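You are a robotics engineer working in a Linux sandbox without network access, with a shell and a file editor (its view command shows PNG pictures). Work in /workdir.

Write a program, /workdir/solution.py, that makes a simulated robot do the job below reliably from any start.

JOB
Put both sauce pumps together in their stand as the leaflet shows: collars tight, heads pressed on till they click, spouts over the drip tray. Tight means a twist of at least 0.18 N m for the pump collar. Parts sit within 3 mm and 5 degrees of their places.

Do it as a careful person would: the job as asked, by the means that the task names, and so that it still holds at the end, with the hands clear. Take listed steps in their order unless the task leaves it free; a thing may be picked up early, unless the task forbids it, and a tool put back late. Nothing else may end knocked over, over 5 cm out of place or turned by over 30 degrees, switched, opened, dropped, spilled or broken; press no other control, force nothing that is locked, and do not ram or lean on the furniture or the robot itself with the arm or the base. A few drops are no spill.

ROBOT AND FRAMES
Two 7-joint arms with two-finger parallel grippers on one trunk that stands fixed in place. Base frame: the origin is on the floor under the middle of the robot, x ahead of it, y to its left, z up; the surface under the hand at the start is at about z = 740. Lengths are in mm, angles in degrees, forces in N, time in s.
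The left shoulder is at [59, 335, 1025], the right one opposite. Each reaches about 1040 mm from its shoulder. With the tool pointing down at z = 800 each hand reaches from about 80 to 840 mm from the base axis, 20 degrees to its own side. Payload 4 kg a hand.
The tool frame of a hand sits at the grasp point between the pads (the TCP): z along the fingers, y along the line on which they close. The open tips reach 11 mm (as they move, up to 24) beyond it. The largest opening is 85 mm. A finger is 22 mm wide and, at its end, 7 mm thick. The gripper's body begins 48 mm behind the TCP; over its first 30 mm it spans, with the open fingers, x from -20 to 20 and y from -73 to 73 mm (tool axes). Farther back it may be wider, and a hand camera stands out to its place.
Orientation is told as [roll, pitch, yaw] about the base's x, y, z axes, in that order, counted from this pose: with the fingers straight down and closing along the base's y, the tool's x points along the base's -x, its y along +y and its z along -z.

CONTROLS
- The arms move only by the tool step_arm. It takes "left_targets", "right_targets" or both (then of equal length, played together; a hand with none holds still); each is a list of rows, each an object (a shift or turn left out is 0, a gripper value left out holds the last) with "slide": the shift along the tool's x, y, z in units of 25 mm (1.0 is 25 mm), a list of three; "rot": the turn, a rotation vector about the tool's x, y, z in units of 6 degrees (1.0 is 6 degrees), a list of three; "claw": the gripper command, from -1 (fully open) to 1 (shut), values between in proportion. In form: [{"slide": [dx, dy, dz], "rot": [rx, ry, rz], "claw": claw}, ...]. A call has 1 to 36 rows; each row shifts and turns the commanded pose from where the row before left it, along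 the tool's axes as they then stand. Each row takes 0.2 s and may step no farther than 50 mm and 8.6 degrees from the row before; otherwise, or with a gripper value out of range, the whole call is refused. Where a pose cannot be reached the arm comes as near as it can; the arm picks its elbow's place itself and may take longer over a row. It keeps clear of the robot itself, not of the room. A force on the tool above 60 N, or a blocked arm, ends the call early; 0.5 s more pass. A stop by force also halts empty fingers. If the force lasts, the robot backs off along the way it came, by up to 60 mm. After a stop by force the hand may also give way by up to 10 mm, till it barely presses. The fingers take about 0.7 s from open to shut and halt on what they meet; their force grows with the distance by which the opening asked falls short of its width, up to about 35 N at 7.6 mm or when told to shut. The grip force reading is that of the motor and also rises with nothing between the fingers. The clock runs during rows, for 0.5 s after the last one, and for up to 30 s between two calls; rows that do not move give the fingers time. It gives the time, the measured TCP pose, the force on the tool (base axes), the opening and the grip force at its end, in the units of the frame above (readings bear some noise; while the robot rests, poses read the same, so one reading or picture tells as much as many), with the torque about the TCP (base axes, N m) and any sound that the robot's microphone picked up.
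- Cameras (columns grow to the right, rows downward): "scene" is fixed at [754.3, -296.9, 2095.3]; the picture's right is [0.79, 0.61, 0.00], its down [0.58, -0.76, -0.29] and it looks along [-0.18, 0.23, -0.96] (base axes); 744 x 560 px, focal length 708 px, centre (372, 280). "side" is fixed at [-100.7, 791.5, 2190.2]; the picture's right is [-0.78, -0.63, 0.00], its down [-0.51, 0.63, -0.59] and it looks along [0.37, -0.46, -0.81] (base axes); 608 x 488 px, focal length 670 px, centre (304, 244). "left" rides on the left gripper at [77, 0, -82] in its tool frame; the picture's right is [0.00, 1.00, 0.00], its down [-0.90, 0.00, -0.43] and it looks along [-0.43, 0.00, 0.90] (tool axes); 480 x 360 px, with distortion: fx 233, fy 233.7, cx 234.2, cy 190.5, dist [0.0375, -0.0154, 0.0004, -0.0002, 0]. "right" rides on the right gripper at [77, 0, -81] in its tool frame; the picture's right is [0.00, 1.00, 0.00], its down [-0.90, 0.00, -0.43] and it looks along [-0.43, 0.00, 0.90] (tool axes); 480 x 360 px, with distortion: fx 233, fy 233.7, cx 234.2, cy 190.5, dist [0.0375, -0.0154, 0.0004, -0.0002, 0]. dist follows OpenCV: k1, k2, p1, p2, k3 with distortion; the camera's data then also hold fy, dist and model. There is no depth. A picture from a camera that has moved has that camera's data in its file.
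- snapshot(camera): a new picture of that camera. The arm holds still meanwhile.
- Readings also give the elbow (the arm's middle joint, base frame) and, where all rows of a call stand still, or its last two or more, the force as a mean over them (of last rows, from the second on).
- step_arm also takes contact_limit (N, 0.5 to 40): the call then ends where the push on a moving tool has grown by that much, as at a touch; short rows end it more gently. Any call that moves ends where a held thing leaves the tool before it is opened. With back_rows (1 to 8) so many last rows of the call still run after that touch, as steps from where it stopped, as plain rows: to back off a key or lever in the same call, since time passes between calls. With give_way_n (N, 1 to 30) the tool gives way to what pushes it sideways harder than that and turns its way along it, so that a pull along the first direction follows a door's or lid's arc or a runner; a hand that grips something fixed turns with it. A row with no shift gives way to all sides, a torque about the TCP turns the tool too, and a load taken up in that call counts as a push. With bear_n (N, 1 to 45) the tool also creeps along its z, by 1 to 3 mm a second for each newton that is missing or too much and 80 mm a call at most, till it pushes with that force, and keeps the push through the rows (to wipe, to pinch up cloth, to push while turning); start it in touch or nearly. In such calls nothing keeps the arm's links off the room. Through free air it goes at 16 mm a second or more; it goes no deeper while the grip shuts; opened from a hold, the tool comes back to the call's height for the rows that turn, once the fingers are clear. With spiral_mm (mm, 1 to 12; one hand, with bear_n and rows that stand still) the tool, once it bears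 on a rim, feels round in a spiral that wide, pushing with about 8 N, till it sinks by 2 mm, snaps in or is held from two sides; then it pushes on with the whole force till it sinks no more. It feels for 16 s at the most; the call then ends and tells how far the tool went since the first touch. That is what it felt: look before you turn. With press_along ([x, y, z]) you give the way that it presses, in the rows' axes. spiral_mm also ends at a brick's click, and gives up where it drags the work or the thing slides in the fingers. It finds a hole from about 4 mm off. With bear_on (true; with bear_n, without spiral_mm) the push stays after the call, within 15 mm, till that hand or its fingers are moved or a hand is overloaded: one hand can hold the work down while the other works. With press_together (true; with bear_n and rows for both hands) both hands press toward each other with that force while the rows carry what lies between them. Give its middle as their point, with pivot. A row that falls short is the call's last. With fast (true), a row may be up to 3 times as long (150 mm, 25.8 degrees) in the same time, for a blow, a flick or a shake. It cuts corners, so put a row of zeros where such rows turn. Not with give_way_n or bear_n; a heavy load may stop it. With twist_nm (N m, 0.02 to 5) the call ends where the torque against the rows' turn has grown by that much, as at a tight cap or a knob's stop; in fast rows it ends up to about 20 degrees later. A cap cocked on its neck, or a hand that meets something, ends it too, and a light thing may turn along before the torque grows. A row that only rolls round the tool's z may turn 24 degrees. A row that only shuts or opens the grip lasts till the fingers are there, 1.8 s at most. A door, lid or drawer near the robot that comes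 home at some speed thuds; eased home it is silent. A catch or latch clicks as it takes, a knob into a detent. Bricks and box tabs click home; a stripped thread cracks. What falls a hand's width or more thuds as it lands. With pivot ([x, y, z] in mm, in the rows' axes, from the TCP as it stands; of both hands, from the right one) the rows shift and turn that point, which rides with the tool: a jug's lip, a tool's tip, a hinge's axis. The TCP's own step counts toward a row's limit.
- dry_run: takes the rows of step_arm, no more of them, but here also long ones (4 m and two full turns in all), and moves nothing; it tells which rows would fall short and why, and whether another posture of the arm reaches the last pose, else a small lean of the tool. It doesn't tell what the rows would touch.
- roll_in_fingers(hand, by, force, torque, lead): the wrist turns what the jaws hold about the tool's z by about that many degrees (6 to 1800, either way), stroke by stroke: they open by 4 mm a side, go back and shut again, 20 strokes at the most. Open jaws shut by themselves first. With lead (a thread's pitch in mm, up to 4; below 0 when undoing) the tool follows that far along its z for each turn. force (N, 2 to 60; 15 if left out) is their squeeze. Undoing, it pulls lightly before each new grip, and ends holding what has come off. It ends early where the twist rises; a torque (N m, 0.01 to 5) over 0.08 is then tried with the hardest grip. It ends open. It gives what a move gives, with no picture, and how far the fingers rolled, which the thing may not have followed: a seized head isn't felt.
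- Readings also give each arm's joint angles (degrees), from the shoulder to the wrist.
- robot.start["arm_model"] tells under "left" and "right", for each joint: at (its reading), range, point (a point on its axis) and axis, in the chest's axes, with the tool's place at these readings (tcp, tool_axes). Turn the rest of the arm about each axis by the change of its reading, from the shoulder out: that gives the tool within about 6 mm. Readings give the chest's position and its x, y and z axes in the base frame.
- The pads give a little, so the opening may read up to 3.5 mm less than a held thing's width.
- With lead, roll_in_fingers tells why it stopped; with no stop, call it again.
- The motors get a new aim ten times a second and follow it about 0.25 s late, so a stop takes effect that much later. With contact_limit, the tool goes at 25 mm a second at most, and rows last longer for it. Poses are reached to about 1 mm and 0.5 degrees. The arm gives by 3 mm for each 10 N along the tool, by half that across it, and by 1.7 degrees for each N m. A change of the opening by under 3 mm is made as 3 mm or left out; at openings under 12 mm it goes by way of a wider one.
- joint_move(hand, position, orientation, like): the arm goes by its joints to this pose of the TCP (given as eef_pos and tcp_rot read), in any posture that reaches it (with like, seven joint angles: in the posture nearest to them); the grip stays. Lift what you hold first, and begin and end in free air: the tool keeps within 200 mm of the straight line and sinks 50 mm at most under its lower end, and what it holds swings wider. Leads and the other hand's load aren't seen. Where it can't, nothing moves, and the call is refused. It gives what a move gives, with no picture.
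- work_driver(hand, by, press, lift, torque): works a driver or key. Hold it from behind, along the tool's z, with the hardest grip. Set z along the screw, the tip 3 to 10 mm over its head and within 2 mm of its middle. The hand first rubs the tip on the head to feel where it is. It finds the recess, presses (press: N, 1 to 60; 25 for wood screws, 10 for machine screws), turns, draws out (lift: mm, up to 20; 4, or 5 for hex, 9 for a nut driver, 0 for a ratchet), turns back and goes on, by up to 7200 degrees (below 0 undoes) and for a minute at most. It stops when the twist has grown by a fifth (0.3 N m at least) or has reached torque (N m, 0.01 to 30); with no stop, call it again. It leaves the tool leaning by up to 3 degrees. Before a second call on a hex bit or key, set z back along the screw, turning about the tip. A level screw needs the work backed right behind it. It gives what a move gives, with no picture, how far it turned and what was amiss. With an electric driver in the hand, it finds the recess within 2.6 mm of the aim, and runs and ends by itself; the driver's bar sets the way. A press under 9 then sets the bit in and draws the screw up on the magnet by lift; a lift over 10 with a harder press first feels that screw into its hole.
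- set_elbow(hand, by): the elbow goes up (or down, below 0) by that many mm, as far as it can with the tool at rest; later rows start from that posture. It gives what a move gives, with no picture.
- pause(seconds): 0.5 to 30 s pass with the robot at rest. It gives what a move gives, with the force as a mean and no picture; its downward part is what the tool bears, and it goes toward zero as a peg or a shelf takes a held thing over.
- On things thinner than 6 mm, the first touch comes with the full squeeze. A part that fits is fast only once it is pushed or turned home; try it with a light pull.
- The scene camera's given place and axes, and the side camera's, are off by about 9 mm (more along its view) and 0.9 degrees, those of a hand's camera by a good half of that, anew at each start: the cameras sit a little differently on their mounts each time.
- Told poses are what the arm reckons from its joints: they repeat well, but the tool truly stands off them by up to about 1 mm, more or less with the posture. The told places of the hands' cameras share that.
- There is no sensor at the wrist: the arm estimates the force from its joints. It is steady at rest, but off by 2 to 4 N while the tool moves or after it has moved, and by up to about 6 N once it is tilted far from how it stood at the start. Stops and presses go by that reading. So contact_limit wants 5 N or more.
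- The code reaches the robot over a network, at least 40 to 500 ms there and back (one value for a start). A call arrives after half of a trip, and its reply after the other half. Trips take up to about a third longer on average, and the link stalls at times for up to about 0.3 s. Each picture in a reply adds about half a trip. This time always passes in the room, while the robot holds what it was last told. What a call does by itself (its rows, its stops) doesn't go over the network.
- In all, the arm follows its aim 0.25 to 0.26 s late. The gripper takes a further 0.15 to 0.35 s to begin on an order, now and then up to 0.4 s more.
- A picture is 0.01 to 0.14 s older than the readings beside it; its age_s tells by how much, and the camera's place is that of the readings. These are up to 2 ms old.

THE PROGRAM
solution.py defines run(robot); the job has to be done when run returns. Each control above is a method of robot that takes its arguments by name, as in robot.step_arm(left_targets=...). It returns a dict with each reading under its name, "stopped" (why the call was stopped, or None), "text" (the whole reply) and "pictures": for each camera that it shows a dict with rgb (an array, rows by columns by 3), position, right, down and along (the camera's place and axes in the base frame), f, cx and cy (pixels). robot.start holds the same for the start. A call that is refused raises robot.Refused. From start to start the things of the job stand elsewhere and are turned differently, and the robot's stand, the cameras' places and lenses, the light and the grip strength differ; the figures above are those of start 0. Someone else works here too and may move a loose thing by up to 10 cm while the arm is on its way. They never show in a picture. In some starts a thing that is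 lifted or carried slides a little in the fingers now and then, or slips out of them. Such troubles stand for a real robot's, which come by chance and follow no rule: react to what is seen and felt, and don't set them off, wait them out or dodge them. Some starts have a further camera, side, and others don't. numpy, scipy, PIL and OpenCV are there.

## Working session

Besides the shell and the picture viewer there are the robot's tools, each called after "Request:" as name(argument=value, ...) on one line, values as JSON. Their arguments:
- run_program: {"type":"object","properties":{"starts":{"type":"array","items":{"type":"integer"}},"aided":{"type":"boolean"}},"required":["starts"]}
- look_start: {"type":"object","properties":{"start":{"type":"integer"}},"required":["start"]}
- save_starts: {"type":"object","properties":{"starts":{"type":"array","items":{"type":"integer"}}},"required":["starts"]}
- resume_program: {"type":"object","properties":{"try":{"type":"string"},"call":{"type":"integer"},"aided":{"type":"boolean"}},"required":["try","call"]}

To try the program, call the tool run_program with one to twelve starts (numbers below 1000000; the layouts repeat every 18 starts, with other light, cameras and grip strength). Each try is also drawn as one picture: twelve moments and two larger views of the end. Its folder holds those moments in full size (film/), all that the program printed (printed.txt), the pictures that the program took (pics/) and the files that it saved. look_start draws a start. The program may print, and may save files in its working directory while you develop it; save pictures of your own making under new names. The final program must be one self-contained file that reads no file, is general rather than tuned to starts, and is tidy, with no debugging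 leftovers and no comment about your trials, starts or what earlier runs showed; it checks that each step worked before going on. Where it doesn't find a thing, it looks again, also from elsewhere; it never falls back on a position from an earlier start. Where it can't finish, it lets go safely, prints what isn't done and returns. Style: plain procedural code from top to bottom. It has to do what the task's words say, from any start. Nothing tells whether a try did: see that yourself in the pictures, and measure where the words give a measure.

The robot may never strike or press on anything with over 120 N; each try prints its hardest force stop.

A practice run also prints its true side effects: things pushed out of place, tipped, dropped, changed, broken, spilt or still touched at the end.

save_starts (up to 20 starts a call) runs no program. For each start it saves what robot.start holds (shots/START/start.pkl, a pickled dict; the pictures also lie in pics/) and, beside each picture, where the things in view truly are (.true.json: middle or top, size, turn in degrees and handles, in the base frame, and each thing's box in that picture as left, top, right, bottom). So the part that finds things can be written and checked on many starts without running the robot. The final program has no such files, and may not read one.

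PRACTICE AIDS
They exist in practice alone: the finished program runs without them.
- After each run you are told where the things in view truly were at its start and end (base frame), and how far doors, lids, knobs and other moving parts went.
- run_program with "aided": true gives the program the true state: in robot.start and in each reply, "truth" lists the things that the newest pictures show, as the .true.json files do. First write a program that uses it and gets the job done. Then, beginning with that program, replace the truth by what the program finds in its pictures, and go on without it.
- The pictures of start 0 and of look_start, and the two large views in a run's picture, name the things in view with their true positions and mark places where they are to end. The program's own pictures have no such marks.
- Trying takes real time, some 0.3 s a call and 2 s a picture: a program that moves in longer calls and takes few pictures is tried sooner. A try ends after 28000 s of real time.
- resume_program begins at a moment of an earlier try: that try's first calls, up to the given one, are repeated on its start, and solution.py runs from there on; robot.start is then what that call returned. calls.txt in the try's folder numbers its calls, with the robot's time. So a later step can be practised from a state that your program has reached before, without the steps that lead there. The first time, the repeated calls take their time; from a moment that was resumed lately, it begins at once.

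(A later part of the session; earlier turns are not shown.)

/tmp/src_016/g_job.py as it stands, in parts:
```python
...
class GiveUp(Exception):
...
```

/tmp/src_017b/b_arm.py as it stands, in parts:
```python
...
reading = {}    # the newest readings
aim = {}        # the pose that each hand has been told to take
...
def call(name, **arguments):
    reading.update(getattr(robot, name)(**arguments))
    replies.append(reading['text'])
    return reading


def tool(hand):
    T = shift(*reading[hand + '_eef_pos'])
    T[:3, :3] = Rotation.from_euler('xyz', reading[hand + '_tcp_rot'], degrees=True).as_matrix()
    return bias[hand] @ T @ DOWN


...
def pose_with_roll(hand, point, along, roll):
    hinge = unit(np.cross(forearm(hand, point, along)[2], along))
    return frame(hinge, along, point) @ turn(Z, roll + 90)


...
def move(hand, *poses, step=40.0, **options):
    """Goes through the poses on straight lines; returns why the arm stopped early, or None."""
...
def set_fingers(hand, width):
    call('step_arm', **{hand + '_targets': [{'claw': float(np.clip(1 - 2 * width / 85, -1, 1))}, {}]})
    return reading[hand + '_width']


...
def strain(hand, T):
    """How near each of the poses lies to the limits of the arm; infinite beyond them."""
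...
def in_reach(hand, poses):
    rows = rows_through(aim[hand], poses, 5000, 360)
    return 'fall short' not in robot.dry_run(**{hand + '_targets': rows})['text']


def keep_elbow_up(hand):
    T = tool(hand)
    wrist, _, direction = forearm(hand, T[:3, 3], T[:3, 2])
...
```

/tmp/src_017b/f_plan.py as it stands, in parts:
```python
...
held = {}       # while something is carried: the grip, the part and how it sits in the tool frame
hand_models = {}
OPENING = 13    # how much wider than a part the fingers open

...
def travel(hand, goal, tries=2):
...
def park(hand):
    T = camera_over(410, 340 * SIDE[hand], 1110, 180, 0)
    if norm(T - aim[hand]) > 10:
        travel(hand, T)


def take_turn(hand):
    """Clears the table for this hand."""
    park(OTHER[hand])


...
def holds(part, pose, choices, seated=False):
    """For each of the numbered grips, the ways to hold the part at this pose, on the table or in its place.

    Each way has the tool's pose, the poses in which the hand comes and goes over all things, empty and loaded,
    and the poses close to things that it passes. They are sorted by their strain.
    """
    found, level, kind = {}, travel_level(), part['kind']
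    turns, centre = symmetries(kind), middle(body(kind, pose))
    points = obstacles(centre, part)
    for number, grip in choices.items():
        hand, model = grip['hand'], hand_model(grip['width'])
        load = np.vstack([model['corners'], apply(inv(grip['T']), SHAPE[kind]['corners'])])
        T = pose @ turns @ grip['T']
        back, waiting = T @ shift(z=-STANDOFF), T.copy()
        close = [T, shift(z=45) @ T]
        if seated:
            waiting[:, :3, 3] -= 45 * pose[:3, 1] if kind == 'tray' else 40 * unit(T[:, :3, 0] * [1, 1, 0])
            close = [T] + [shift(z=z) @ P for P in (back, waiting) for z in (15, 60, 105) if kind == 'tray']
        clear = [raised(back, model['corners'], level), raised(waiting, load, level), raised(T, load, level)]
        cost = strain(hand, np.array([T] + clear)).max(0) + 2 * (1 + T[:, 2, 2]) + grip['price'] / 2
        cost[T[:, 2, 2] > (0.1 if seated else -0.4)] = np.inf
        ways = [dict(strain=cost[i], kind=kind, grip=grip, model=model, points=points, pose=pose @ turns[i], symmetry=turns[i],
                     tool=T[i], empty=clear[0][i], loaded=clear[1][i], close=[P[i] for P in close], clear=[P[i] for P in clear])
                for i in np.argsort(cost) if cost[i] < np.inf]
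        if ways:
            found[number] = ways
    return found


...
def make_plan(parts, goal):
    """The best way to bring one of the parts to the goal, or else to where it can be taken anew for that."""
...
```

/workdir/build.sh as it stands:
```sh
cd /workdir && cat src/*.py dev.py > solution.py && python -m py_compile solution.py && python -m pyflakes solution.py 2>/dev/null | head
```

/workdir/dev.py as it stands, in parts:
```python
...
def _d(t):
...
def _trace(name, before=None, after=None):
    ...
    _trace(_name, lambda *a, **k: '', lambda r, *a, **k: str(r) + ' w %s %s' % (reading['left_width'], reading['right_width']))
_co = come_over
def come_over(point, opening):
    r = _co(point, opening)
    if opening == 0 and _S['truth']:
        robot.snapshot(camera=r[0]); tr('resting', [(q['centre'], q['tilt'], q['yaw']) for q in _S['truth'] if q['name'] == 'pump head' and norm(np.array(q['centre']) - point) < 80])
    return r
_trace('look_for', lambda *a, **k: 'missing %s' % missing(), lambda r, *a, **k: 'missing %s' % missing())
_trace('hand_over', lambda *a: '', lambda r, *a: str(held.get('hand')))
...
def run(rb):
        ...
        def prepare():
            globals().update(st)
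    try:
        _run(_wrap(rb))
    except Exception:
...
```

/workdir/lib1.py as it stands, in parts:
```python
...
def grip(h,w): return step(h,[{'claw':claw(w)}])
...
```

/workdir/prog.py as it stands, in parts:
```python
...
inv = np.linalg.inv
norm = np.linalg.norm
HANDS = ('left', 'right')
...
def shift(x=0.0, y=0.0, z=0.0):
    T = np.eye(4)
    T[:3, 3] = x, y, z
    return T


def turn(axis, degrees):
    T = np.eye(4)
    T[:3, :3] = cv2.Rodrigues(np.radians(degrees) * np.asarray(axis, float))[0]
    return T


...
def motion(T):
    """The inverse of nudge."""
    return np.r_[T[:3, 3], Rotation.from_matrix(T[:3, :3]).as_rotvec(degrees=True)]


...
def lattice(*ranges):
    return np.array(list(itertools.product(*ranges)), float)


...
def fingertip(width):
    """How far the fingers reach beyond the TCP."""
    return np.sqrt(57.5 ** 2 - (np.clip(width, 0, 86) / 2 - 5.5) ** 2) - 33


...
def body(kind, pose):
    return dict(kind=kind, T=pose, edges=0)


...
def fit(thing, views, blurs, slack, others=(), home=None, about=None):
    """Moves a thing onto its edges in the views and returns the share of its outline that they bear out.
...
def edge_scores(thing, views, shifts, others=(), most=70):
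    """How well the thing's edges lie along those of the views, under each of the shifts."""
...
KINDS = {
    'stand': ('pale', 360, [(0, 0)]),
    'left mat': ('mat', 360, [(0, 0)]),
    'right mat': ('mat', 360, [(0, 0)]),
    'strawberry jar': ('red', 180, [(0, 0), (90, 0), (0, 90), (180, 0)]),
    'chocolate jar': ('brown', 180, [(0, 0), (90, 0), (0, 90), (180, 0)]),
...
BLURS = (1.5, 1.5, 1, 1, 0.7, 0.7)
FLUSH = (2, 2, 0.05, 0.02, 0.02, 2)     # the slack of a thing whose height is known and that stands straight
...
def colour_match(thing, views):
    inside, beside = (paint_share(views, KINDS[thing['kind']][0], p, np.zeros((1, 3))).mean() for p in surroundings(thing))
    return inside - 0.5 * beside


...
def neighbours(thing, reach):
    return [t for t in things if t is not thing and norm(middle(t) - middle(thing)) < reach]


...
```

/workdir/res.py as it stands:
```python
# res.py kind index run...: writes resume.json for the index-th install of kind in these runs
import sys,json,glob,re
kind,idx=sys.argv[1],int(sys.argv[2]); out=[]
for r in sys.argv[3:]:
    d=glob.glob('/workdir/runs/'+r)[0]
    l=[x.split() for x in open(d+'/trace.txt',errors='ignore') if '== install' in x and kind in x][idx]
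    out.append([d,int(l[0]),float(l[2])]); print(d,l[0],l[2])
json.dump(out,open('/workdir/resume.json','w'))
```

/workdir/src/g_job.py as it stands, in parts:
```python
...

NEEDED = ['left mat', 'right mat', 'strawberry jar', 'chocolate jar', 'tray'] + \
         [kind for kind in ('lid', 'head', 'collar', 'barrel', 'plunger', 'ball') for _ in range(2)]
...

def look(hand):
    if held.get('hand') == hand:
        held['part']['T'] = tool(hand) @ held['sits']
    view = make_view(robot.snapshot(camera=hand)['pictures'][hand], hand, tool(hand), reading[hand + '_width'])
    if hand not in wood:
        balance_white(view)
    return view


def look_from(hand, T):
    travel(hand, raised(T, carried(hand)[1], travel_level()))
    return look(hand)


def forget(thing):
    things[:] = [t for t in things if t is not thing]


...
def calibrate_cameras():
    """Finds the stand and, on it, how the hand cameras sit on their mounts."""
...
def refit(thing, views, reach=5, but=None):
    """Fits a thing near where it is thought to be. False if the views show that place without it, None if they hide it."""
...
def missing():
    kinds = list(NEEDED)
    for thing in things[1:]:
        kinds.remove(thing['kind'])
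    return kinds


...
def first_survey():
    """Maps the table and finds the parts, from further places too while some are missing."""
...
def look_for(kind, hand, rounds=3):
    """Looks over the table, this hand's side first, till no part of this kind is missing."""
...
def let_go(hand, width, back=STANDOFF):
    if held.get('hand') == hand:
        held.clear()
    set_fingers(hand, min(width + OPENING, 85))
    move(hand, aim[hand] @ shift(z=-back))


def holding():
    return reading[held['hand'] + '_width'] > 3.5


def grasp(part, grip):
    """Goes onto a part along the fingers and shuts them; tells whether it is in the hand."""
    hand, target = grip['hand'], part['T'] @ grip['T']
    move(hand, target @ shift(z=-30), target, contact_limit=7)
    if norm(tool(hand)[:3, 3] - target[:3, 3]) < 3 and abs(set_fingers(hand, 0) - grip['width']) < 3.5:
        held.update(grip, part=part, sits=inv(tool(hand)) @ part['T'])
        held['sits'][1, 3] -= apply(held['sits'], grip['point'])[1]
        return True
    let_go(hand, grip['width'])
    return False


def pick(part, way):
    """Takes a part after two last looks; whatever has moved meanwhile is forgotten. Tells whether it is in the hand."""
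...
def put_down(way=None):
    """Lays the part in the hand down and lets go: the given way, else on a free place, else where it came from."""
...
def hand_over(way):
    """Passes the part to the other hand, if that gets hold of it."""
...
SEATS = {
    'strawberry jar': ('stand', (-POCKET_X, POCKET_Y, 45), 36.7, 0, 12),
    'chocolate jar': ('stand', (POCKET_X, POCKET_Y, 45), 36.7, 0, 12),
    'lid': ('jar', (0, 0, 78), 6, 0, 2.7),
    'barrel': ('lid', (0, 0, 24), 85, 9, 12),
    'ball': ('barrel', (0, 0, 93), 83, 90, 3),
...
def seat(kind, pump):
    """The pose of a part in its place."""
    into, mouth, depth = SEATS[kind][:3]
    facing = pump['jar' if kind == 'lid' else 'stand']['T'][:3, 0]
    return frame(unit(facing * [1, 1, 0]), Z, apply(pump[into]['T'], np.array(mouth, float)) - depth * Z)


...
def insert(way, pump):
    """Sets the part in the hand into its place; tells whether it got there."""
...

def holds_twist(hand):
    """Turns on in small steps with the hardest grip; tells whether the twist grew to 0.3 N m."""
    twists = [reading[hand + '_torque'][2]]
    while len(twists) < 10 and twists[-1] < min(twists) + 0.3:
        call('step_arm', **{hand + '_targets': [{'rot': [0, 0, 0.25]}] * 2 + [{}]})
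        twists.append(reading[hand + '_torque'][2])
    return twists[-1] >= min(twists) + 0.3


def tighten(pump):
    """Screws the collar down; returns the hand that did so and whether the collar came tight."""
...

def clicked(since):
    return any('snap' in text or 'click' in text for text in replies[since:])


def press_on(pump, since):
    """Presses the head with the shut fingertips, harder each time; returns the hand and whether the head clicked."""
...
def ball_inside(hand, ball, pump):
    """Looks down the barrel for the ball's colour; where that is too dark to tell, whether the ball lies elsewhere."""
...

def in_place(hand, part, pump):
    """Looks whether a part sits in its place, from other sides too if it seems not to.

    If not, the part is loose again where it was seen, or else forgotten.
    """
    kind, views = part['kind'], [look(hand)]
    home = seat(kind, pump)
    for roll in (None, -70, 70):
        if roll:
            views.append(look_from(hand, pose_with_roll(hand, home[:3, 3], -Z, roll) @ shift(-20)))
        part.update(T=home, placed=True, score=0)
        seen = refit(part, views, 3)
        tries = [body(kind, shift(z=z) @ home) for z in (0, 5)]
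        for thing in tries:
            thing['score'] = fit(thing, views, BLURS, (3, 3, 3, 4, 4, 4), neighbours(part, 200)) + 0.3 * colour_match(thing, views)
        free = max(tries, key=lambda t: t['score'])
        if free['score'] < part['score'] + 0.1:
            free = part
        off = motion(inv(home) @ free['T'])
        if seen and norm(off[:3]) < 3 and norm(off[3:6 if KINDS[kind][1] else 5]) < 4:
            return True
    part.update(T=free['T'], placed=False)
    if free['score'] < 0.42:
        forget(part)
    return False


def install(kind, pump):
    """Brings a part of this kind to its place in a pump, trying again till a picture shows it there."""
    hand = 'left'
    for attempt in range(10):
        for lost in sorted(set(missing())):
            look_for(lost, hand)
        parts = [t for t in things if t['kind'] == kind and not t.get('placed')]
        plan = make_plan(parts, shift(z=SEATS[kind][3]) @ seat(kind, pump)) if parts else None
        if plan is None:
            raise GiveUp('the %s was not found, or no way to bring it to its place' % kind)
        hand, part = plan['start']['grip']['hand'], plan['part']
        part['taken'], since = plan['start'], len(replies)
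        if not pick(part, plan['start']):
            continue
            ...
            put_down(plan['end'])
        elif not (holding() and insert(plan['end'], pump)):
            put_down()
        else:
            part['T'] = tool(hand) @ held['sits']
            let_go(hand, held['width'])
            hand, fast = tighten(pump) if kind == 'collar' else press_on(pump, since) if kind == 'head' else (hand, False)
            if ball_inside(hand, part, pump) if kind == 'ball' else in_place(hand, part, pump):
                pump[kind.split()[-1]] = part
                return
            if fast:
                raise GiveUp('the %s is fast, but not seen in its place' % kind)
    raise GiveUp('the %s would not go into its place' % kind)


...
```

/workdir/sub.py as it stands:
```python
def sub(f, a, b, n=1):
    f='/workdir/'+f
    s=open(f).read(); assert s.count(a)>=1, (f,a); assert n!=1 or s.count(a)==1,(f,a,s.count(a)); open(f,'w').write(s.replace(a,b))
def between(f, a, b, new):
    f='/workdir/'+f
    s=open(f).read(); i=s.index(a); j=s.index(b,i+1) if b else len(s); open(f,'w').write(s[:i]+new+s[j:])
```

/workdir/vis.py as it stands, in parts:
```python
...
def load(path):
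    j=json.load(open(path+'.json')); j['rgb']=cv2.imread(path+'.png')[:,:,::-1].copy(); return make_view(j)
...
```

```bash
cd /workdir && for d in runs/019* runs/020* runs/021*; do grep -a "resting\|bear_n" $d/trace.txt | sed 's/  */ /g' | cut -c1-150; done; python t36.py 019 020 021 | cut -c1-130
```

```text
 377 p13 760.7 ! step_arm left {'bear_n': 9} None [] [503.0, -47.9, 923.3] F [-1.2, 1.1, 8.7] w 33.2
 382 p14 768.9 resting [([516.0, -14.0, 900.0], 0, 158.0)]
 384 p14 771.4 ! step_arm left {'bear_n': 18} None ['heard: snap'] [502.9, -47.6, 932.2] F [-3.0, 2.9, 18.1] w 0.0
 408 p20 808.7 ! step_arm right {'bear_n': 9} None [] [415.8, -8.5, 922.6] F [-2.6, -0.7, 8.2] w 33.6
 414 p21 817.9 resting [([429.0, 25.0, 899.0], 1, 157.0)]
 416 p21 820.2 ! step_arm right {'bear_n': 18} None ['heard: snap'] [415.8, -9.7, 932.1] F [-5.6, -2.7, 19.2] w 0.0
 323 p5 654.5 ! step_arm left {'bear_n': 10, 'spiral_mm': 4} stopped in row 8 (left hand): it sank and bears again, or is held from two sides; the com
 328 p6 669.2 resting [([509.0, -25.0, 901.0], 0, -143.0)]
 330 p6 671.5 ! step_arm left {'bear_n': 18} None ['heard: snap'] [534.0, -55.9, 932.6] F [0.2, 2.5, 13.1] w 0.0
 350 p11 702.2 ! step_arm right {'bear_n': 9} None [] [452.7, -109.2, 922.7] F [-3.1, -0.3, 10.0] w 33.6
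 355 p12 712.1 resting [([434.0, -83.0, 899.0], 1, -143.0)]
 357 p12 714.3 ! step_arm right {'bear_n': 18} None ['heard: snap'] [456.3, -111.5, 932.6] F [-2.4, -1.6, 17.5] w 0.0
 343 p4 686.0 ! step_arm right {'bear_n': 9} None [] [552.7, 32.9, 923.4] F [-2.1, -2.1, 9.9] w 33.4
 348 p5 694.8 resting [([517.0, 36.0, 901.0], 0, -95.0)]
 350 p5 697.1 ! step_arm right {'bear_n': 18} None ['heard: snap'] [551.7, 33.7, 932.0] F [-4.8, -2.7, 17.7] w 0.0
 371 p10 727.6 ! step_arm left {'bear_n': 9} None [] [543.8, -64.5, 923.6] F [-1.2, 0.7, 8.9] w 33.1
 376 p11 735.8 resting [([508.0, -60.0, 901.0], 1, -96.0)]
 378 p11 738.0 ! step_arm left {'bear_n': 18} None ['heard: snap'] [543.9, -62.7, 932.8] F [-3.4, 3.1, 17.2] w 0.0
019_start111 grip tilt  0 spout(tool) [-0.7 -0.7  0. ] before 0 F [-4.  4. 20.] bear 18 AFTER 0 z 895.0 plunger 0
019_start111 grip tilt  1 spout(tool) [ 1.   0.3 -0. ] before 1 F [-4. -4. 21.] bear 18 AFTER 0 z 895.0 plunger 0
020_start116 grip tilt  0 spout(tool) [-1. -0.  0.] before 1 F [-1.  2. 13.] bear 18 AFTER 0 z 895.0 plunger 0
020_start116 grip tilt 16 spout(tool) [ 0.9  0.3 -0.3] before 1 F [-2. -3. 19.] bear 18 AFTER 0 z 895.0 plunger 0
021_start114 grip tilt  1 spout(tool) [-1.   0.3  0. ] before 0 F [-4. -3. 17.] bear 18 AFTER 0 z 895.0 plunger 0
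021_start114 grip tilt  1 spout(tool) [-0.7  0.7  0. ] before 0 F [-3.  3. 17.] bear 18 AFTER 0 z 895.0 plunger 0
```

```bash
cd /workdir && python - <<'E'
from sub import *
between('src/g_job.py','def in_place(hand, part, pump):',None,'''def in_place(hand, part, pump):
    """Looks whether a part sits in its place, from other sides too if it seems not to; if not, it is loose where it was seen."""
    kind, views = part['kind'], [look(hand)]
    home = seat(kind, pump)
    for roll in (None, -70, 70):
        if roll:
            views.append(look_from(hand, pose_with_roll(hand, home[:3, 3], -Z, roll) @ shift(-20)))
        part.update(T=home, placed=True, score=0)
        seen = refit(part, views, 3)
        tries = [body(kind, shift(z=z) @ home) for z in (0, 5)]
        for thing in tries:
            thing['score'] = fit(thing, views, BLURS, (3, 3, 3, 4, 4, 4), neighbours(part, 200)) + 0.3 * colour_match(thing, views)
        free = max(tries, key=lambda t: t['score'])
        if free['score'] < part['score'] + 0.1:
            free = part
        off = motion(inv(home) @ free['T'])
        if seen and norm(off[:3]) < 3 and norm(off[3:6 if KINDS[kind][1] else 5]) < 4:
            return True
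    part.update(T=free['T'], score=free['score'], placed=False)
    return False


def finish(hand, part, pump, since):
    """Fastens a part that has been set in, where it needs that, and checks it; tells whether it is done."""
    kind, fast = part['kind'], False
    if kind == 'ball':
        return ball_inside(hand, part, pump)
    if kind == 'collar':
        hand, fast = tighten(pump)
    if kind == 'head':
        hand, fast = press_on(pump, since)
    if in_place(hand, part, pump):
        if kind == 'collar' and not fast:
            raise GiveUp('a collar did not come tight')
    elif kind == 'collar' and part['score'] > 0.55 and 3 < (part['T'] - seat(kind, pump))[2, 3] < 10:
        unscrew(pump)
    elif fast:
        part.update(T=seat(kind, pump), placed=True)
    elif part['score'] < 0.42:
        forget(part)
    return part['placed']


def install(kind, pump):
    """Brings a part of this kind to its place in a pump, trying again till it is there."""
    hand = 'left'
    for _ in range(12):
        for lost in sorted(set(missing())):
            look_for(lost, hand)
        parts = [t for t in things if t['kind'] == kind and not t.get('placed')]
        plan = make_plan(parts, shift(z=SEATS[kind][3]) @ seat(kind, pump)) if parts else None
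        if plan is None:
            raise GiveUp('the %s was not found, or no way to bring it to its place' % kind)
        hand, part, since = plan['start']['grip']['hand'], plan['part'], len(replies)
        part['taken'] = plan['start']
        if not pick(part, plan['start']):
            continue
        if plan.get('handover'):
            hand_over(plan['end'])
            put_down()
        elif plan.get('detour'):
            put_down(plan['end'])
        elif holding() and insert(plan['end'], pump):
            part['T'] = tool(hand) @ held['sits']
            let_go(hand, held['width'])
            if finish(hand, part, pump, since):
                pump[kind] = pump[kind.split()[-1]] = part
                return
        else:
            put_down()
    raise GiveUp('the %s would not go into its place' % kind)


def aim_spout(pump):
    """Measures where a spout points, and turns the head till that is over the tray."""
    home, head = seat('head', pump), pump['head']
    point = home[:3, 3] + (19 + fingertip(33.5)) * Z
    for _ in range(3):
        hand, T = come_over(point, 33.5 + OPENING, head['T'][:3, 1])
        views, near = [look(hand)], [t for t in neighbours(head, 200)]
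        tries = [body('head', home @ turn(Z, yaw)) for yaw in range(-60, 61, 2)]
        scores = [edge_scores(t, views, lattice((-1, 0, 1), (-1, 0, 1), [0]), near, 200).max() for t in tries]
        found = tries[np.argmax(scores - 0.001 * abs(np.arange(-60, 61, 2)))]
        fit(found, views, BLURS, FLUSH, near)
        head['T'], yaw = found['T'], motion(inv(home) @ found['T'])[5]
        if abs(yaw) < 3:
            return
        if abs(T[:3, 1] @ head['T'][:3, 1]) < 0.7:
            if not move(hand, T, contact_limit=7) and set_fingers(hand, 0) > 30:
                move(hand, T @ turn(Z, yaw), twist_nm=0.5)
            let_go(hand, 33.5, 35)
    raise GiveUp('a spout does not point over the tray')


def prepare():
    for hand in HANDS:
        keep_elbow_up(hand)
    stand = calibrate_cameras()
    first_survey()
    for pump in pumps:
        pump['stand'] = stand


def assemble():
    for pump in pumps:
        install(pump['sauce'] + ' jar', pump)
    farther_first = sorted(pumps, key=lambda pump: -pump['jar']['T'][0, 3])
    for kind in STEPS[1:]:
        for pump in farther_first:
            install(kind, pump)
    install('tray', pumps[0])
    for pump in pumps:
        aim_spout(pump)


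def withdraw():
    """Lays down what is still in a hand and brings both hands clear."""
    if held:
        put_down()
    for hand in sorted(HANDS, key=lambda hand: abs(aim[hand][1, 3])):
        park(hand)


def run(the_robot):
    global robot
    robot = the_robot
    reading.update(robot.start)
    aim.update({hand: tool(hand) for hand in HANDS})
    try:
        prepare()
        assemble()
        print('Both pumps are put together.')
    except (GiveUp, robot.Refused) as reason:
        left = ['%s of the %s pump' % (kind, pump['sauce']) for kind in STEPS for pump in pumps if kind not in pump]
        print('Stopped: %s. Not in place: %s.' % (reason, ', '.join(left + ['drip tray'] * ('tray' not in pumps[0])) or 'a spout'))
    try:
        withdraw()
    except (GiveUp, robot.Refused) as reason:
        print('The hands are not clear: %s.' % reason)
''')
sub('src/g_job.py',"pump[kind] = pump[kind.split()[-1]] = part","pump[kind.split()[-1]] = part")
sub('src/g_job.py',"views, near = [look(hand)], [t for t in neighbours(head, 200)]","views, near = [look(hand)], neighbours(head, 200)")
between('src/g_job.py',"NEEDED = [","def look(hand):",'''STEPS = ('jar', 'lid', 'barrel', 'ball', 'plunger', 'collar', 'head')      # for each pump; the tray comes last
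NEEDED = ['left mat', 'right mat', 'strawberry jar', 'chocolate jar', 'tray'] + \\
         [kind for kind in ('lid', 'head', 'collar', 'barrel', 'plunger', 'ball') for _ in range(2)]
pumps = [dict(sauce='strawberry'), dict(sauce='chocolate')]     # each gains the parts that are in their places
dropped = []    # the parts that have fallen from the fingers


''')
between('src/g_job.py',"def come_over(point, opening):","def holds_twist(hand):",'''def come_over(point, opening, across=Z):
    """Brings the better hand to just over a point, fingers straight down and closing across a direction.

    Returns the hand and its pose at the point.
    """
    choices = [(strain(hand, T) + norm(T - aim[hand]) / 100 + 2 * norm(T[:3, :3] - aim[hand][:3, :3]), hand, T) for hand in HANDS
               for T in (pose_with_roll(hand, point, -Z, roll) for roll in range(-75, 76, 15)) if abs(T[:3, 1] @ across) < 0.5]
    _, hand, T = min(choices, key=lambda c: c[0])
    take_turn(hand)
    set_fingers(hand, opening)
    travel(hand, shift(z=35) @ T)
    return hand, T


''')
sub('src/g_job.py',"def clicked(since):",'''def unscrew(pump):
    """Backs off a collar that has jammed short of its place."""
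    hand, T = come_over(seat('collar', pump)[:3, 3] + (18 + fingertip(42)) * Z, 42 + OPENING)
    move(hand, T, contact_limit=7)
    call('roll_in_fingers', hand=hand, by=-720, force=40, lead=-3)
    aim[hand] = tool(hand)
    let_go(hand, 42)


def clicked(since):''')
sub('src/g_job.py',"""    let_go(hand, grip['width'])
    return False
""","""    misses.append(target)
    let_go(hand, grip['width'])
    return False
""")
sub('src/f_plan.py',"hand_models = {}\n","misses = []     # the tool poses at which a grip has failed\nhand_models = {}\n")
sub('src/f_plan.py',"""        cost[T[:, 2, 2] > (0.1 if seated else -0.4)] = np.inf
""","""        cost += 2 * sum((norm(T[:, :3, 3] - miss[:3, 3], axis=1) < 20) & (abs(T[:, :3, 1] @ miss[:3, 1]) > 0.9) for miss in misses)
        cost[T[:, 2, 2] > (0.1 if seated else -0.4)] = np.inf
""")
sub('src/b_arm.py',"""    return 'fall short' not in robot.dry_run(**{hand + '_targets': rows})['text']
""","""    try:
        return 'fall short' not in robot.dry_run(**{hand + '_targets': rows})['text']
    except robot.Refused:
        return False
""")
between('dev.py',"_co = come_over","_trace('look_for',","")
sub('dev.py',"_trace('look_for',","_trace('aim_spout', None, lambda r, p: _d(p['head']))\n_trace('unscrew', lambda *a: '')\n_trace('look_for',")
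sub('dev.py',"            globals().update(st)\n","            globals().update(st)\n            for p, s in zip(pumps, ('strawberry', 'chocolate')): p['sauce'] = s\n")
E
rm -f resume.json; ./build.sh; grep -n "range(-75, 76" src/g_job.py; python - <<'E'
import pickle,glob
for d in sorted(glob.glob('/workdir/runs/017*')):
    L=pickle.load(open(d+'/log.pkl','rb'))
    print([(r['fingers rolled'],r['strokes']) for n,k,r in L if n=='roll_in_fingers'],end=' ')
E
```

```text
365:               for T in (pose_with_roll(hand, point, -Z, roll) for roll in range(-75, 76, 15)) if abs(T[:3, 1] @ across) < 0.5]
[(692.0, 6), (733.0, 7)] [(729.0, 7), (719.0, 7)] [(723.0, 7), (702.0, 6)] [(702.0, 6), (712.0, 6)] [(692.0, 6), (709.0, 6)] [(703.0, 6), (722.0, 6)] [(733.0, 7), (729.0, 7)] [(721.0, 7), (721.0, 7)] [(721.0, 7), (702.0, 6)] 
```

```bash
cd /workdir && sed -i 's/range(-75, 76, 15)) if abs/range(-60, 61, 15)) if abs/' src/g_job.py && ./build.sh
```

```text
(no output)
```

Request:
run_program(starts=[118,120,121,122,123,124,125,127,128], aided=true)

```text
start 118: the program ran to its end; ended at 863 s after 416 calls; force stops 0; side effects: none; picture: runs/022_start118/film.png
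truly, at the start (base frame, mm): pump stand middle [493.0, -4.0, 762.0], turned 180.0 degrees; strawberry jar middle [636.0, 297.0, 785.0], turned -176.0 degrees; jar lid middle [522.0, 148.0, 762.0], turned 141.0 degrees; pump barrel middle [544.0, 305.0, 796.0], turned 16.0 degrees; valve ball middle [394.0, 166.0, 757.0], turned 21.0 degrees; pump plunger middle [283.0, 232.0, 801.0], turned 123.0 degrees; chocolate jar middle [605.0, -319.0, 789.0], turned -58.0 degrees; jar lid middle [532.0, -215.0, 762.0], turned -99.0 degrees; pump barrel middle [613.0, -199.0, 796.0], turned 36.0 degrees; valve ball middle [456.0, -202.0, 757.0], turned -166.0 degrees; pump plunger middle [531.0, -393.0, 791.0], turned 107.0 degrees; drip tray middle [266.0, -313.0, 756.0], turned 108.0 degrees; pump collar middle [342.0, 168.0, 763.0], turned 169.0 degrees; pump head middle [309.0, 298.0, 760.0], turned -106.0 degrees; pump collar middle [510.0, -300.0, 763.0], turned -150.0 degrees; pump head middle [408.0, -307.0, 760.0], turned 5.0 degrees
truly, at the end (base frame, mm): pump stand middle [493.0, -4.0, 762.0], turned 180.0 degrees; strawberry jar middle [541.0, -41.0, 787.0], turned 179.0 degrees; jar lid middle [541.0, -41.0, 832.0], turned 178.0 degrees; pump barrel middle [445.0, -41.0, 806.0], turned -47.0 degrees; valve ball middle [542.0, -41.0, 770.0], turned -149.0 degrees; pump plunger middle [446.0, -41.0, 842.0], turned 98.0 degrees; chocolate jar middle [445.0, -41.0, 787.0], turned -2.0 degrees; jar lid middle [445.0, -41.0, 832.0], turned 178.0 degrees; pump barrel middle [542.0, -41.0, 806.0], turned 49.0 degrees; valve ball middle [445.0, -41.0, 770.0], turned -122.0 degrees; pump plunger middle [542.0, -41.0, 842.0], turned 134.0 degrees; drip tray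 middle [494.0, 51.0, 757.0], turned 180.0 degrees; pump collar middle [445.0, -41.0, 846.0], turned 74.0 degrees; pump head middle [445.0, -5.0, 895.0], turned -180.0 degrees; pump collar middle [541.0, -41.0, 846.0], turned -132.0 degrees; pump head middle [542.0, -5.0, 895.0], turned 180.0 degrees
Both pumps are put together.
 str:45 cho:30 lid:29 lid:31 bar:27 bar:31 bal:87 bal:29 plu:26 plu:30 col:104 col:118 hea:46 hea:45 tra:36 | real 661 cpu 54 calls 417

start 120: the program ran to its end; ended at 1084 s after 475 calls; force stops 0; side effects: none; picture: runs/022_start120/film.png
truly, at the start (base frame, mm): pump stand middle [359.0, 1.0, 762.0], turned -121.0 degrees; strawberry jar middle [524.0, 286.0, 789.0], turned 175.0 degrees; jar lid middle [558.0, 369.0, 758.0], turned 90.0 degrees; pump barrel middle [368.0, 215.0, 796.0], turned -179.0 degrees; valve ball middle [559.0, 81.0, 747.0], turned 15.0 degrees; pump plunger middle [443.0, 218.0, 801.0], turned 42.0 degrees; chocolate jar middle [541.0, -321.0, 789.0], turned -64.0 degrees; jar lid middle [568.0, -187.0, 762.0], turned 56.0 degrees; pump barrel middle [416.0, -390.0, 786.0], turned 87.0 degrees; valve ball middle [424.0, -340.0, 757.0], turned -148.0 degrees; pump plunger middle [465.0, -216.0, 801.0], turned 5.0 degrees; drip tray middle [310.0, -245.0, 759.0], turned -90.0 degrees; pump collar middle [512.0, 200.0, 763.0], turned 159.0 degrees; pump head middle [309.0, 286.0, 763.0], turned 15.0 degrees; pump collar middle [380.0, -180.0, 763.0], turned -90.0 degrees; pump head middle [380.0, -276.0, 763.0], turned 0.0 degrees
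truly, at the end (base frame, mm): pump stand middle [359.0, 1.0, 762.0], turned -121.0 degrees; strawberry jar middle [416.0, 24.0, 787.0], turned -121.0 degrees; jar lid middle [367.0, -60.0, 832.0], turned -122.0 degrees; pump barrel middle [367.0, -60.0, 806.0], turned 153.0 degrees; valve ball middle [417.0, 24.0, 770.0], turned 78.0 degrees; pump plunger middle [367.0, -60.0, 842.0], turned 18.0 degrees; chocolate jar middle [367.0, -59.0, 787.0], turned -122.0 degrees; jar lid middle [416.0, 24.0, 832.0], turned 58.0 degrees; pump barrel middle [417.0, 24.0, 806.0], turned 150.0 degrees; pump plunger middle [417.0, 24.0, 842.0], turned 27.0 degrees; drip tray middle [313.0, 30.0, 757.0], turned 59.0 degrees; pump collar middle [416.0, 24.0, 846.0], turned 129.0 degrees; pump head middle [336.0, -41.0, 895.0], turned -122.0 degrees; pump collar middle [367.0, -60.0, 846.0], turned -146.0 degrees; pump head middle [386.0, 42.0, 895.0], turned -121.0 degrees; pump parts board middle [440.0, -245.0, 759.0], turned -90.0 degrees
Both pumps are put together.
 str:58 cho:34 lid:29 lid:43 bar:36 bar:33 bal:38 bal:93 plu:33 plu:33 col:107 col:166 hea:51 hea:60 tra:110 | real 768 cpu 70 calls 476

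start 121: the program ran to its end; ended at 790 s after 400 calls; force stops 0; side effects: none; picture: runs/022_start121/film.png
truly, at the start (base frame, mm): pump stand middle [511.0, -38.0, 762.0], turned -180.0 degrees; strawberry jar middle [436.0, 213.0, 789.0], turned 86.0 degrees; jar lid middle [504.0, 333.0, 758.0], turned 150.0 degrees; pump barrel middle [348.0, 238.0, 796.0], turned -91.0 degrees; valve ball middle [635.0, 86.0, 747.0], turned 62.0 degrees; pump plunger middle [544.0, 222.0, 801.0], turned -94.0 degrees; chocolate jar middle [651.0, -414.0, 785.0], turned -99.0 degrees; jar lid middle [593.0, -235.0, 762.0], turned -90.0 degrees; pump barrel middle [520.0, -328.0, 796.0], turned -128.0 degrees; valve ball middle [664.0, -326.0, 747.0], turned -82.0 degrees; pump plunger middle [484.0, -252.0, 801.0], turned 96.0 degrees; drip tray middle [377.0, -348.0, 759.0], turned 33.0 degrees; pump collar middle [438.0, 78.0, 760.0], turned 175.0 degrees; pump head middle [320.0, 160.0, 760.0], turned -51.0 degrees; pump collar middle [418.0, -221.0, 763.0], turned -90.0 degrees; pump head middle [536.0, -430.0, 753.0], turned 93.0 degrees
truly, at the end (base frame, mm): pump stand middle [511.0, -38.0, 762.0], turned -180.0 degrees; strawberry jar middle [559.0, -75.0, 787.0], turned -1.0 degrees; jar lid middle [559.0, -75.0, 832.0], turned 178.0 degrees; pump barrel middle [463.0, -76.0, 806.0], turned -124.0 degrees; valve ball middle [463.0, -76.0, 770.0], turned -13.0 degrees; pump plunger middle [464.0, -76.0, 842.0], turned -135.0 degrees; chocolate jar middle [463.0, -75.0, 787.0], turned 179.0 degrees; jar lid middle [464.0, -76.0, 832.0], turned 178.0 degrees; pump barrel middle [559.0, -74.0, 806.0], turned -103.0 degrees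; pump plunger middle [559.0, -74.0, 842.0], turned 109.0 degrees; drip tray middle [510.0, 16.0, 757.0], turned 0.0 degrees; pump collar middle [464.0, -76.0, 846.0], turned 130.0 degrees; pump head middle [463.0, -40.0, 895.0], turned -179.0 degrees; pump collar middle [559.0, -75.0, 846.0], turned -149.0 degrees; pump head middle [559.0, -38.0, 895.0], turned -180.0 degrees; pump parts board middle [479.0, -285.0, 759.0], turned -90.0 degrees
Both pumps are put together.
 str:49 cho:30 lid:26 lid:30 bar:24 bar:26 bal:30 bal:28 plu:26 plu:27 col:114 col:101 hea:39 hea:41 tra:64 | real 630 cpu 59 calls 401

start 122: the program ran to its end; ended at 1196 s after 547 calls; force stops 0; side effects: none; picture: runs/022_start122/film.png
truly, at the start (base frame, mm): pump stand middle [622.0, -3.0, 762.0], turned 105.0 degrees; strawberry jar middle [687.0, 322.0, 789.0], turned -149.0 degrees; jar lid middle [516.0, 166.0, 762.0], turned 5.0 degrees; pump barrel middle [555.0, 310.0, 796.0], turned -90.0 degrees; valve ball middle [579.0, 382.0, 747.0], turned 21.0 degrees; pump plunger middle [533.0, 253.0, 801.0], turned -166.0 degrees; chocolate jar middle [685.0, -382.0, 779.0], turned -92.0 degrees; jar lid middle [630.0, -282.0, 762.0], turned -170.0 degrees; pump barrel middle [752.0, -310.0, 753.0], turned 94.0 degrees; valve ball middle [519.0, -334.0, 757.0], turned 100.0 degrees; pump plunger middle [538.0, -234.0, 801.0], turned -125.0 degrees; drip tray middle [385.0, -198.0, 759.0], turned -100.0 degrees; pump collar middle [430.0, 347.0, 763.0], turned -9.0 degrees; pump head middle [394.0, 236.0, 763.0], turned 145.0 degrees; pump collar middle [480.0, -180.0, 763.0], turned -90.0 degrees; pump head middle [533.0, -393.0, 753.0], turned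 99.0 degrees
truly, at the end (base frame, mm): pump stand middle [622.0, -3.0, 762.0], turned 105.0 degrees; strawberry jar middle [599.0, -58.0, 787.0], turned -75.0 degrees; jar lid middle [574.0, 34.0, 832.0], turned -77.0 degrees; pump barrel middle [598.0, -59.0, 806.0], turned -171.0 degrees; valve ball middle [573.0, 34.0, 770.0], turned 77.0 degrees; pump plunger middle [574.0, 34.0, 842.0], turned 175.0 degrees; chocolate jar middle [574.0, 34.0, 787.0], turned -76.0 degrees; jar lid middle [598.0, -59.0, 832.0], turned -75.0 degrees; pump barrel middle [573.0, 34.0, 806.0], turned -58.0 degrees; pump plunger middle [598.0, -59.0, 842.0], turned -112.0 degrees; drip tray middle [385.0, -198.0, 759.0], turned -100.0 degrees; pump collar middle [574.0, 34.0, 846.0], turned -55.0 degrees; pump head middle [671.0, 19.0, 759.0], turned -90.0 degrees; pump collar middle [598.0, -59.0, 846.0], turned -12.0 degrees; pump head middle [633.0, -49.0, 895.0], turned 105.0 degrees; pump parts board middle [540.0, 245.0, 759.0], turned -90.0 degrees
Stopped: the head was not found, or no way to bring it to its place. Not in place: head of the chocolate pump, drip tray.
 str:60 cho:32 lid:25 lid:31 bar:86 bar:124 bal:30 bal:34 plu:30 plu:29 col:110 col:115 hea:52 | real 844 cpu 100 calls 548

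start 123: the program ran to its end; ended at 798 s after 387 calls; force stops 0; side effects: none; picture: runs/022_start123/film.png
truly, at the start (base frame, mm): pump stand middle [500.0, -1.0, 762.0], turned -79.0 degrees; strawberry jar middle [555.0, 300.0, 789.0], turned -90.0 degrees; jar lid middle [503.0, 407.0, 752.0], turned -160.0 degrees; pump barrel middle [455.0, 310.0, 796.0], turned -90.0 degrees; valve ball middle [586.0, 349.0, 757.0], turned -7.0 degrees; pump plunger middle [408.0, 328.0, 801.0], turned -1.0 degrees; chocolate jar middle [550.0, -380.0, 785.0], turned 43.0 degrees; jar lid middle [589.0, -215.0, 762.0], turned 174.0 degrees; pump barrel middle [441.0, -386.0, 786.0], turned 100.0 degrees; valve ball middle [529.0, -215.0, 757.0], turned -100.0 degrees; pump plunger middle [497.0, -264.0, 801.0], turned 3.0 degrees; drip tray middle [310.0, -245.0, 759.0], turned -90.0 degrees; pump collar middle [556.0, 155.0, 763.0], turned 29.0 degrees; pump head middle [358.0, 256.0, 763.0], turned 86.0 degrees; pump collar middle [380.0, -180.0, 763.0], turned -90.0 degrees; pump head middle [380.0, -276.0, 763.0], turned 0.0 degrees
truly, at the end (base frame, mm): pump stand middle [500.0, -1.0, 762.0], turned -79.0 degrees; strawberry jar middle [528.0, 53.0, 787.0], turned -80.0 degrees; jar lid middle [546.0, -40.0, 832.0], turned 99.0 degrees; pump barrel middle [546.0, -40.0, 806.0], turned -127.0 degrees; valve ball middle [546.0, -40.0, 770.0], turned 8.0 degrees; pump plunger middle [546.0, -40.0, 842.0], turned -29.0 degrees; chocolate jar middle [546.0, -40.0, 787.0], turned 100.0 degrees; jar lid middle [528.0, 53.0, 832.0], turned -81.0 degrees; pump barrel middle [527.0, 53.0, 806.0], turned 155.0 degrees; valve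 ball middle [527.0, 53.0, 770.0], turned -59.0 degrees; pump plunger middle [527.0, 53.0, 842.0], turned 26.0 degrees; drip tray middle [448.0, -12.0, 757.0], turned 101.0 degrees; pump collar middle [546.0, -40.0, 846.0], turned -39.0 degrees; pump head middle [492.0, 46.0, 895.0], turned -79.0 degrees; pump collar middle [528.0, 53.0, 846.0], turned -112.0 degrees; pump head middle [511.0, -47.0, 895.0], turned -79.0 degrees
Both pumps are put together.
 str:43 cho:27 lid:28 lid:30 bar:29 bar:29 bal:35 bal:28 plu:28 plu:28 col:116 col:111 hea:39 hea:46 tra:35 | real 610 cpu 50 calls 388

start 124: the program ran to its end; ended at 907 s after 434 calls; force stops 0; side effects: none; picture: runs/022_start124/film.png
truly, at the start (base frame, mm): pump stand middle [502.0, -62.0, 762.0], turned -93.0 degrees; strawberry jar middle [608.0, 265.0, 786.0], turned -96.0 degrees; jar lid middle [512.0, 109.0, 762.0], turned -65.0 degrees; pump barrel middle [457.0, 199.0, 796.0], turned 48.0 degrees; valve ball middle [380.0, 102.0, 757.0], turned -26.0 degrees; pump plunger middle [315.0, 211.0, 801.0], turned -114.0 degrees; chocolate jar middle [590.0, -443.0, 784.0], turned -158.0 degrees; jar lid middle [584.0, -292.0, 762.0], turned 4.0 degrees; pump barrel middle [393.0, -322.0, 796.0], turned 175.0 degrees; valve ball middle [513.0, -352.0, 757.0], turned 179.0 degrees; pump plunger middle [366.0, -372.0, 801.0], turned 163.0 degrees; drip tray middle [284.0, -199.0, 759.0], turned -116.0 degrees; pump collar middle [517.0, 335.0, 753.0], turned -160.0 degrees; pump head middle [366.0, 214.0, 763.0], turned 179.0 degrees; pump collar middle [390.0, -270.0, 763.0], turned -97.0 degrees; pump head middle [430.0, -449.0, 753.0], turned -99.0 degrees
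truly, at the end (base frame, mm): pump stand middle [502.0, -62.0, 762.0], turned -93.0 degrees; strawberry jar middle [542.0, -16.0, 787.0], turned -94.0 degrees; jar lid middle [542.0, -16.0, 832.0], turned -95.0 degrees; pump barrel middle [542.0, -16.0, 806.0], turned 29.0 degrees; pump plunger middle [537.0, -111.0, 842.0], turned 156.0 degrees; chocolate jar middle [537.0, -111.0, 787.0], turned 86.0 degrees; jar lid middle [537.0, -111.0, 832.0], turned -95.0 degrees; pump barrel middle [537.0, -111.0, 806.0], turned -166.0 degrees; pump plunger middle [542.0, -16.0, 842.0], turned -167.0 degrees; drip tray middle [284.0, -199.0, 759.0], turned -116.0 degrees; pump collar middle [542.0, -16.0, 846.0], turned 126.0 degrees; pump head middle [506.0, -15.0, 895.0], turned -92.0 degrees; pump collar middle [537.0, -111.0, 846.0], turned -115.0 degrees; pump head middle [663.0, -509.0, 751.0], turned 122.0 degrees; pump parts board middle [440.0, -295.0, 759.0], turned -90.0 degrees; pump parts board middle [425.0, 182.0, 759.0], turned -91.0 degrees
Stopped: the head was not found, or no way to bring it to its place. Not in place: head of the chocolate pump, drip tray.
 str:49 cho:35 lid:27 lid:32 bar:30 bar:28 bal:87 bal:90 plu:33 plu:33 col:118 col:113 hea:45 | real 682 cpu 63 calls 435

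start 125: the program ran to its end; ended at 815 s after 388 calls; force stops 0; side effects: none; picture: runs/022_start125/film.png
truly, at the start (base frame, mm): pump stand middle [558.0, -5.0, 762.0], turned 167.0 degrees; strawberry jar middle [729.0, 289.0, 786.0], turned 62.0 degrees; jar lid middle [674.0, 186.0, 762.0], turned -110.0 degrees; pump barrel middle [425.0, 316.0, 796.0], turned 93.0 degrees; valve ball middle [423.0, 142.0, 757.0], turned -103.0 degrees; pump plunger middle [489.0, 323.0, 801.0], turned 149.0 degrees; chocolate jar middle [661.0, -367.0, 786.0], turned -48.0 degrees; jar lid middle [669.0, -227.0, 762.0], turned -58.0 degrees; pump barrel middle [551.0, -399.0, 786.0], turned -32.0 degrees; valve ball middle [555.0, -199.0, 757.0], turned -24.0 degrees; pump plunger middle [554.0, -239.0, 801.0], turned -91.0 degrees; drip tray middle [381.0, -281.0, 759.0], turned -88.0 degrees; pump collar middle [498.0, 132.0, 761.0], turned 83.0 degrees; pump head middle [386.0, 232.0, 763.0], turned 14.0 degrees; pump collar middle [484.0, -161.0, 763.0], turned -11.0 degrees; pump head middle [478.0, -268.0, 763.0], turned -1.0 degrees
truly, at the end (base frame, mm): pump stand middle [558.0, -5.0, 762.0], turned 167.0 degrees; strawberry jar middle [597.0, -51.0, 787.0], turned -14.0 degrees; jar lid middle [504.0, -31.0, 832.0], turned 166.0 degrees; pump barrel middle [504.0, -31.0, 806.0], turned 48.0 degrees; valve ball middle [597.0, -51.0, 770.0], turned -57.0 degrees; pump plunger middle [504.0, -31.0, 842.0], turned 103.0 degrees; chocolate jar middle [504.0, -31.0, 787.0], turned -14.0 degrees; jar lid middle [598.0, -51.0, 832.0], turned -15.0 degrees; pump barrel middle [597.0, -51.0, 806.0], turned -1.0 degrees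; valve ball middle [504.0, -31.0, 770.0], turned -51.0 degrees; pump plunger middle [598.0, -51.0, 842.0], turned -67.0 degrees; drip tray middle [569.0, 48.0, 757.0], turned -13.0 degrees; pump collar middle [504.0, -31.0, 846.0], turned 87.0 degrees; pump head middle [511.0, 4.0, 895.0], turned 168.0 degrees; pump collar middle [598.0, -51.0, 846.0], turned -24.0 degrees; pump head middle [605.0, -16.0, 895.0], turned 167.0 degrees
Both pumps are put together.
 str:49 cho:32 lid:24 lid:30 bar:31 bar:29 bal:28 bal:32 plu:25 plu:29 col:114 col:105 hea:52 hea:48 tra:32 | real 619 cpu 54 calls 389

start 127: the program ran to its end; ended at 851 s after 414 calls; force stops 0; side effects: none; picture: runs/022_start127/film.png
truly, at the start (base frame, mm): pump stand middle [482.0, -4.0, 762.0], turned -21.0 degrees; strawberry jar middle [595.0, 313.0, 789.0], turned 51.0 degrees; jar lid middle [476.0, 385.0, 754.0], turned -77.0 degrees; pump barrel middle [655.0, 156.0, 753.0], turned -111.0 degrees; valve ball middle [318.0, 193.0, 757.0], turned -103.0 degrees; pump plunger middle [507.0, 301.0, 801.0], turned -19.0 degrees; chocolate jar middle [619.0, -333.0, 787.0], turned 82.0 degrees; jar lid middle [523.0, -239.0, 762.0], turned -4.0 degrees; pump barrel middle [589.0, -216.0, 796.0], turned 156.0 degrees; valve ball middle [375.0, -308.0, 757.0], turned -54.0 degrees; pump plunger middle [435.0, -241.0, 801.0], turned 28.0 degrees; drip tray middle [300.0, -291.0, 759.0], turned -75.0 degrees; pump collar middle [458.0, 147.0, 763.0], turned -169.0 degrees; pump head middle [315.0, 290.0, 763.0], turned 136.0 degrees; pump collar middle [380.0, -180.0, 763.0], turned -90.0 degrees; pump head middle [440.0, -391.0, 753.0], turned 65.0 degrees
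truly, at the end (base frame, mm): pump stand middle [482.0, -4.0, 762.0], turned -21.0 degrees; strawberry jar middle [451.0, 48.0, 787.0], turned -22.0 degrees; jar lid middle [451.0, 48.0, 832.0], turned 157.0 degrees; pump barrel middle [451.0, 48.0, 806.0], turned 104.0 degrees; valve ball middle [451.0, 48.0, 770.0], turned 154.0 degrees; pump plunger middle [541.0, 14.0, 842.0], turned -50.0 degrees; chocolate jar middle [541.0, 13.0, 787.0], turned 158.0 degrees; jar lid middle [540.0, 13.0, 832.0], turned -22.0 degrees; pump barrel middle [541.0, 14.0, 806.0], turned 177.0 degrees; pump plunger middle [451.0, 49.0, 842.0], turned 42.0 degrees; drip tray middle [462.0, -54.0, 757.0], turned -21.0 degrees; pump collar middle [540.0, 13.0, 846.0], turned -160.0 degrees; pump head middle [529.0, -20.0, 895.0], turned -21.0 degrees; pump collar middle [451.0, 48.0, 846.0], turned -77.0 degrees; pump head middle [439.0, 15.0, 895.0], turned -21.0 degrees; pump parts board middle [440.0, -245.0, 759.0], turned -90.0 degrees
Both pumps are put together.
 str:53 cho:30 lid:23 lid:31 bar:28 bar:97 bal:31 bal:26 plu:27 plu:27 col:113 col:101 hea:50 hea:48 tra:25 | real 682 cpu 69 calls 415

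start 128: the program ran to its end; ended at 770 s after 384 calls; force stops 0; side effects: none; picture: runs/022_start128/film.png
truly, at the start (base frame, mm): pump stand middle [454.0, 11.0, 762.0], turned -100.0 degrees; strawberry jar middle [694.0, 266.0, 789.0], turned 65.0 degrees; jar lid middle [682.0, 174.0, 762.0], turned 107.0 degrees; pump barrel middle [487.0, 221.0, 796.0], turned 14.0 degrees; valve ball middle [466.0, 159.0, 757.0], turned 87.0 degrees; pump plunger middle [499.0, 278.0, 801.0], turned -139.0 degrees; chocolate jar middle [654.0, -320.0, 789.0], turned -139.0 degrees; jar lid middle [632.0, -191.0, 762.0], turned -180.0 degrees; pump barrel middle [529.0, -158.0, 796.0], turned -89.0 degrees; valve ball middle [539.0, -270.0, 757.0], turned 168.0 degrees; pump plunger middle [513.0, -387.0, 791.0], turned 54.0 degrees; drip tray middle [372.0, -305.0, 759.0], turned -69.0 degrees; pump collar middle [637.0, 390.0, 753.0], turned -60.0 degrees; pump head middle [392.0, 280.0, 760.0], turned -127.0 degrees; pump collar middle [480.0, -180.0, 763.0], turned -90.0 degrees; pump head middle [474.0, -275.0, 763.0], turned 175.0 degrees
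truly, at the end (base frame, mm): pump stand middle [454.0, 12.0, 762.0], turned -100.0 degrees; strawberry jar middle [499.0, 53.0, 787.0], turned 79.0 degrees; jar lid middle [483.0, -42.0, 832.0], turned 78.0 degrees; pump barrel middle [500.0, 52.0, 806.0], turned -8.0 degrees; valve ball middle [500.0, 52.0, 770.0], turned 26.0 degrees; pump plunger middle [483.0, -42.0, 842.0], turned 179.0 degrees; chocolate jar middle [482.0, -42.0, 787.0], turned -101.0 degrees; jar lid middle [500.0, 53.0, 832.0], turned -102.0 degrees; pump barrel middle [483.0, -42.0, 806.0], turned -66.0 degrees; valve ball middle [483.0, -42.0, 770.0], turned 101.0 degrees; pump plunger middle [499.0, 53.0, 842.0], turned 86.0 degrees; drip tray middle [401.0, 20.0, 757.0], turned 80.0 degrees; pump collar middle [483.0, -42.0, 846.0], turned 143.0 degrees; pump head middle [447.0, -35.0, 895.0], turned -101.0 degrees; pump collar middle [500.0, 53.0, 846.0], turned -82.0 degrees; pump head middle [464.0, 59.0, 895.0], turned -100.0 degrees
Both pumps are put together.
 str:43 cho:29 lid:24 lid:27 bar:27 bar:27 bal:30 bal:29 plu:25 plu:28 col:102 col:120 hea:41 hea:39 tra:36 | real 609 cpu 50 calls 385
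```

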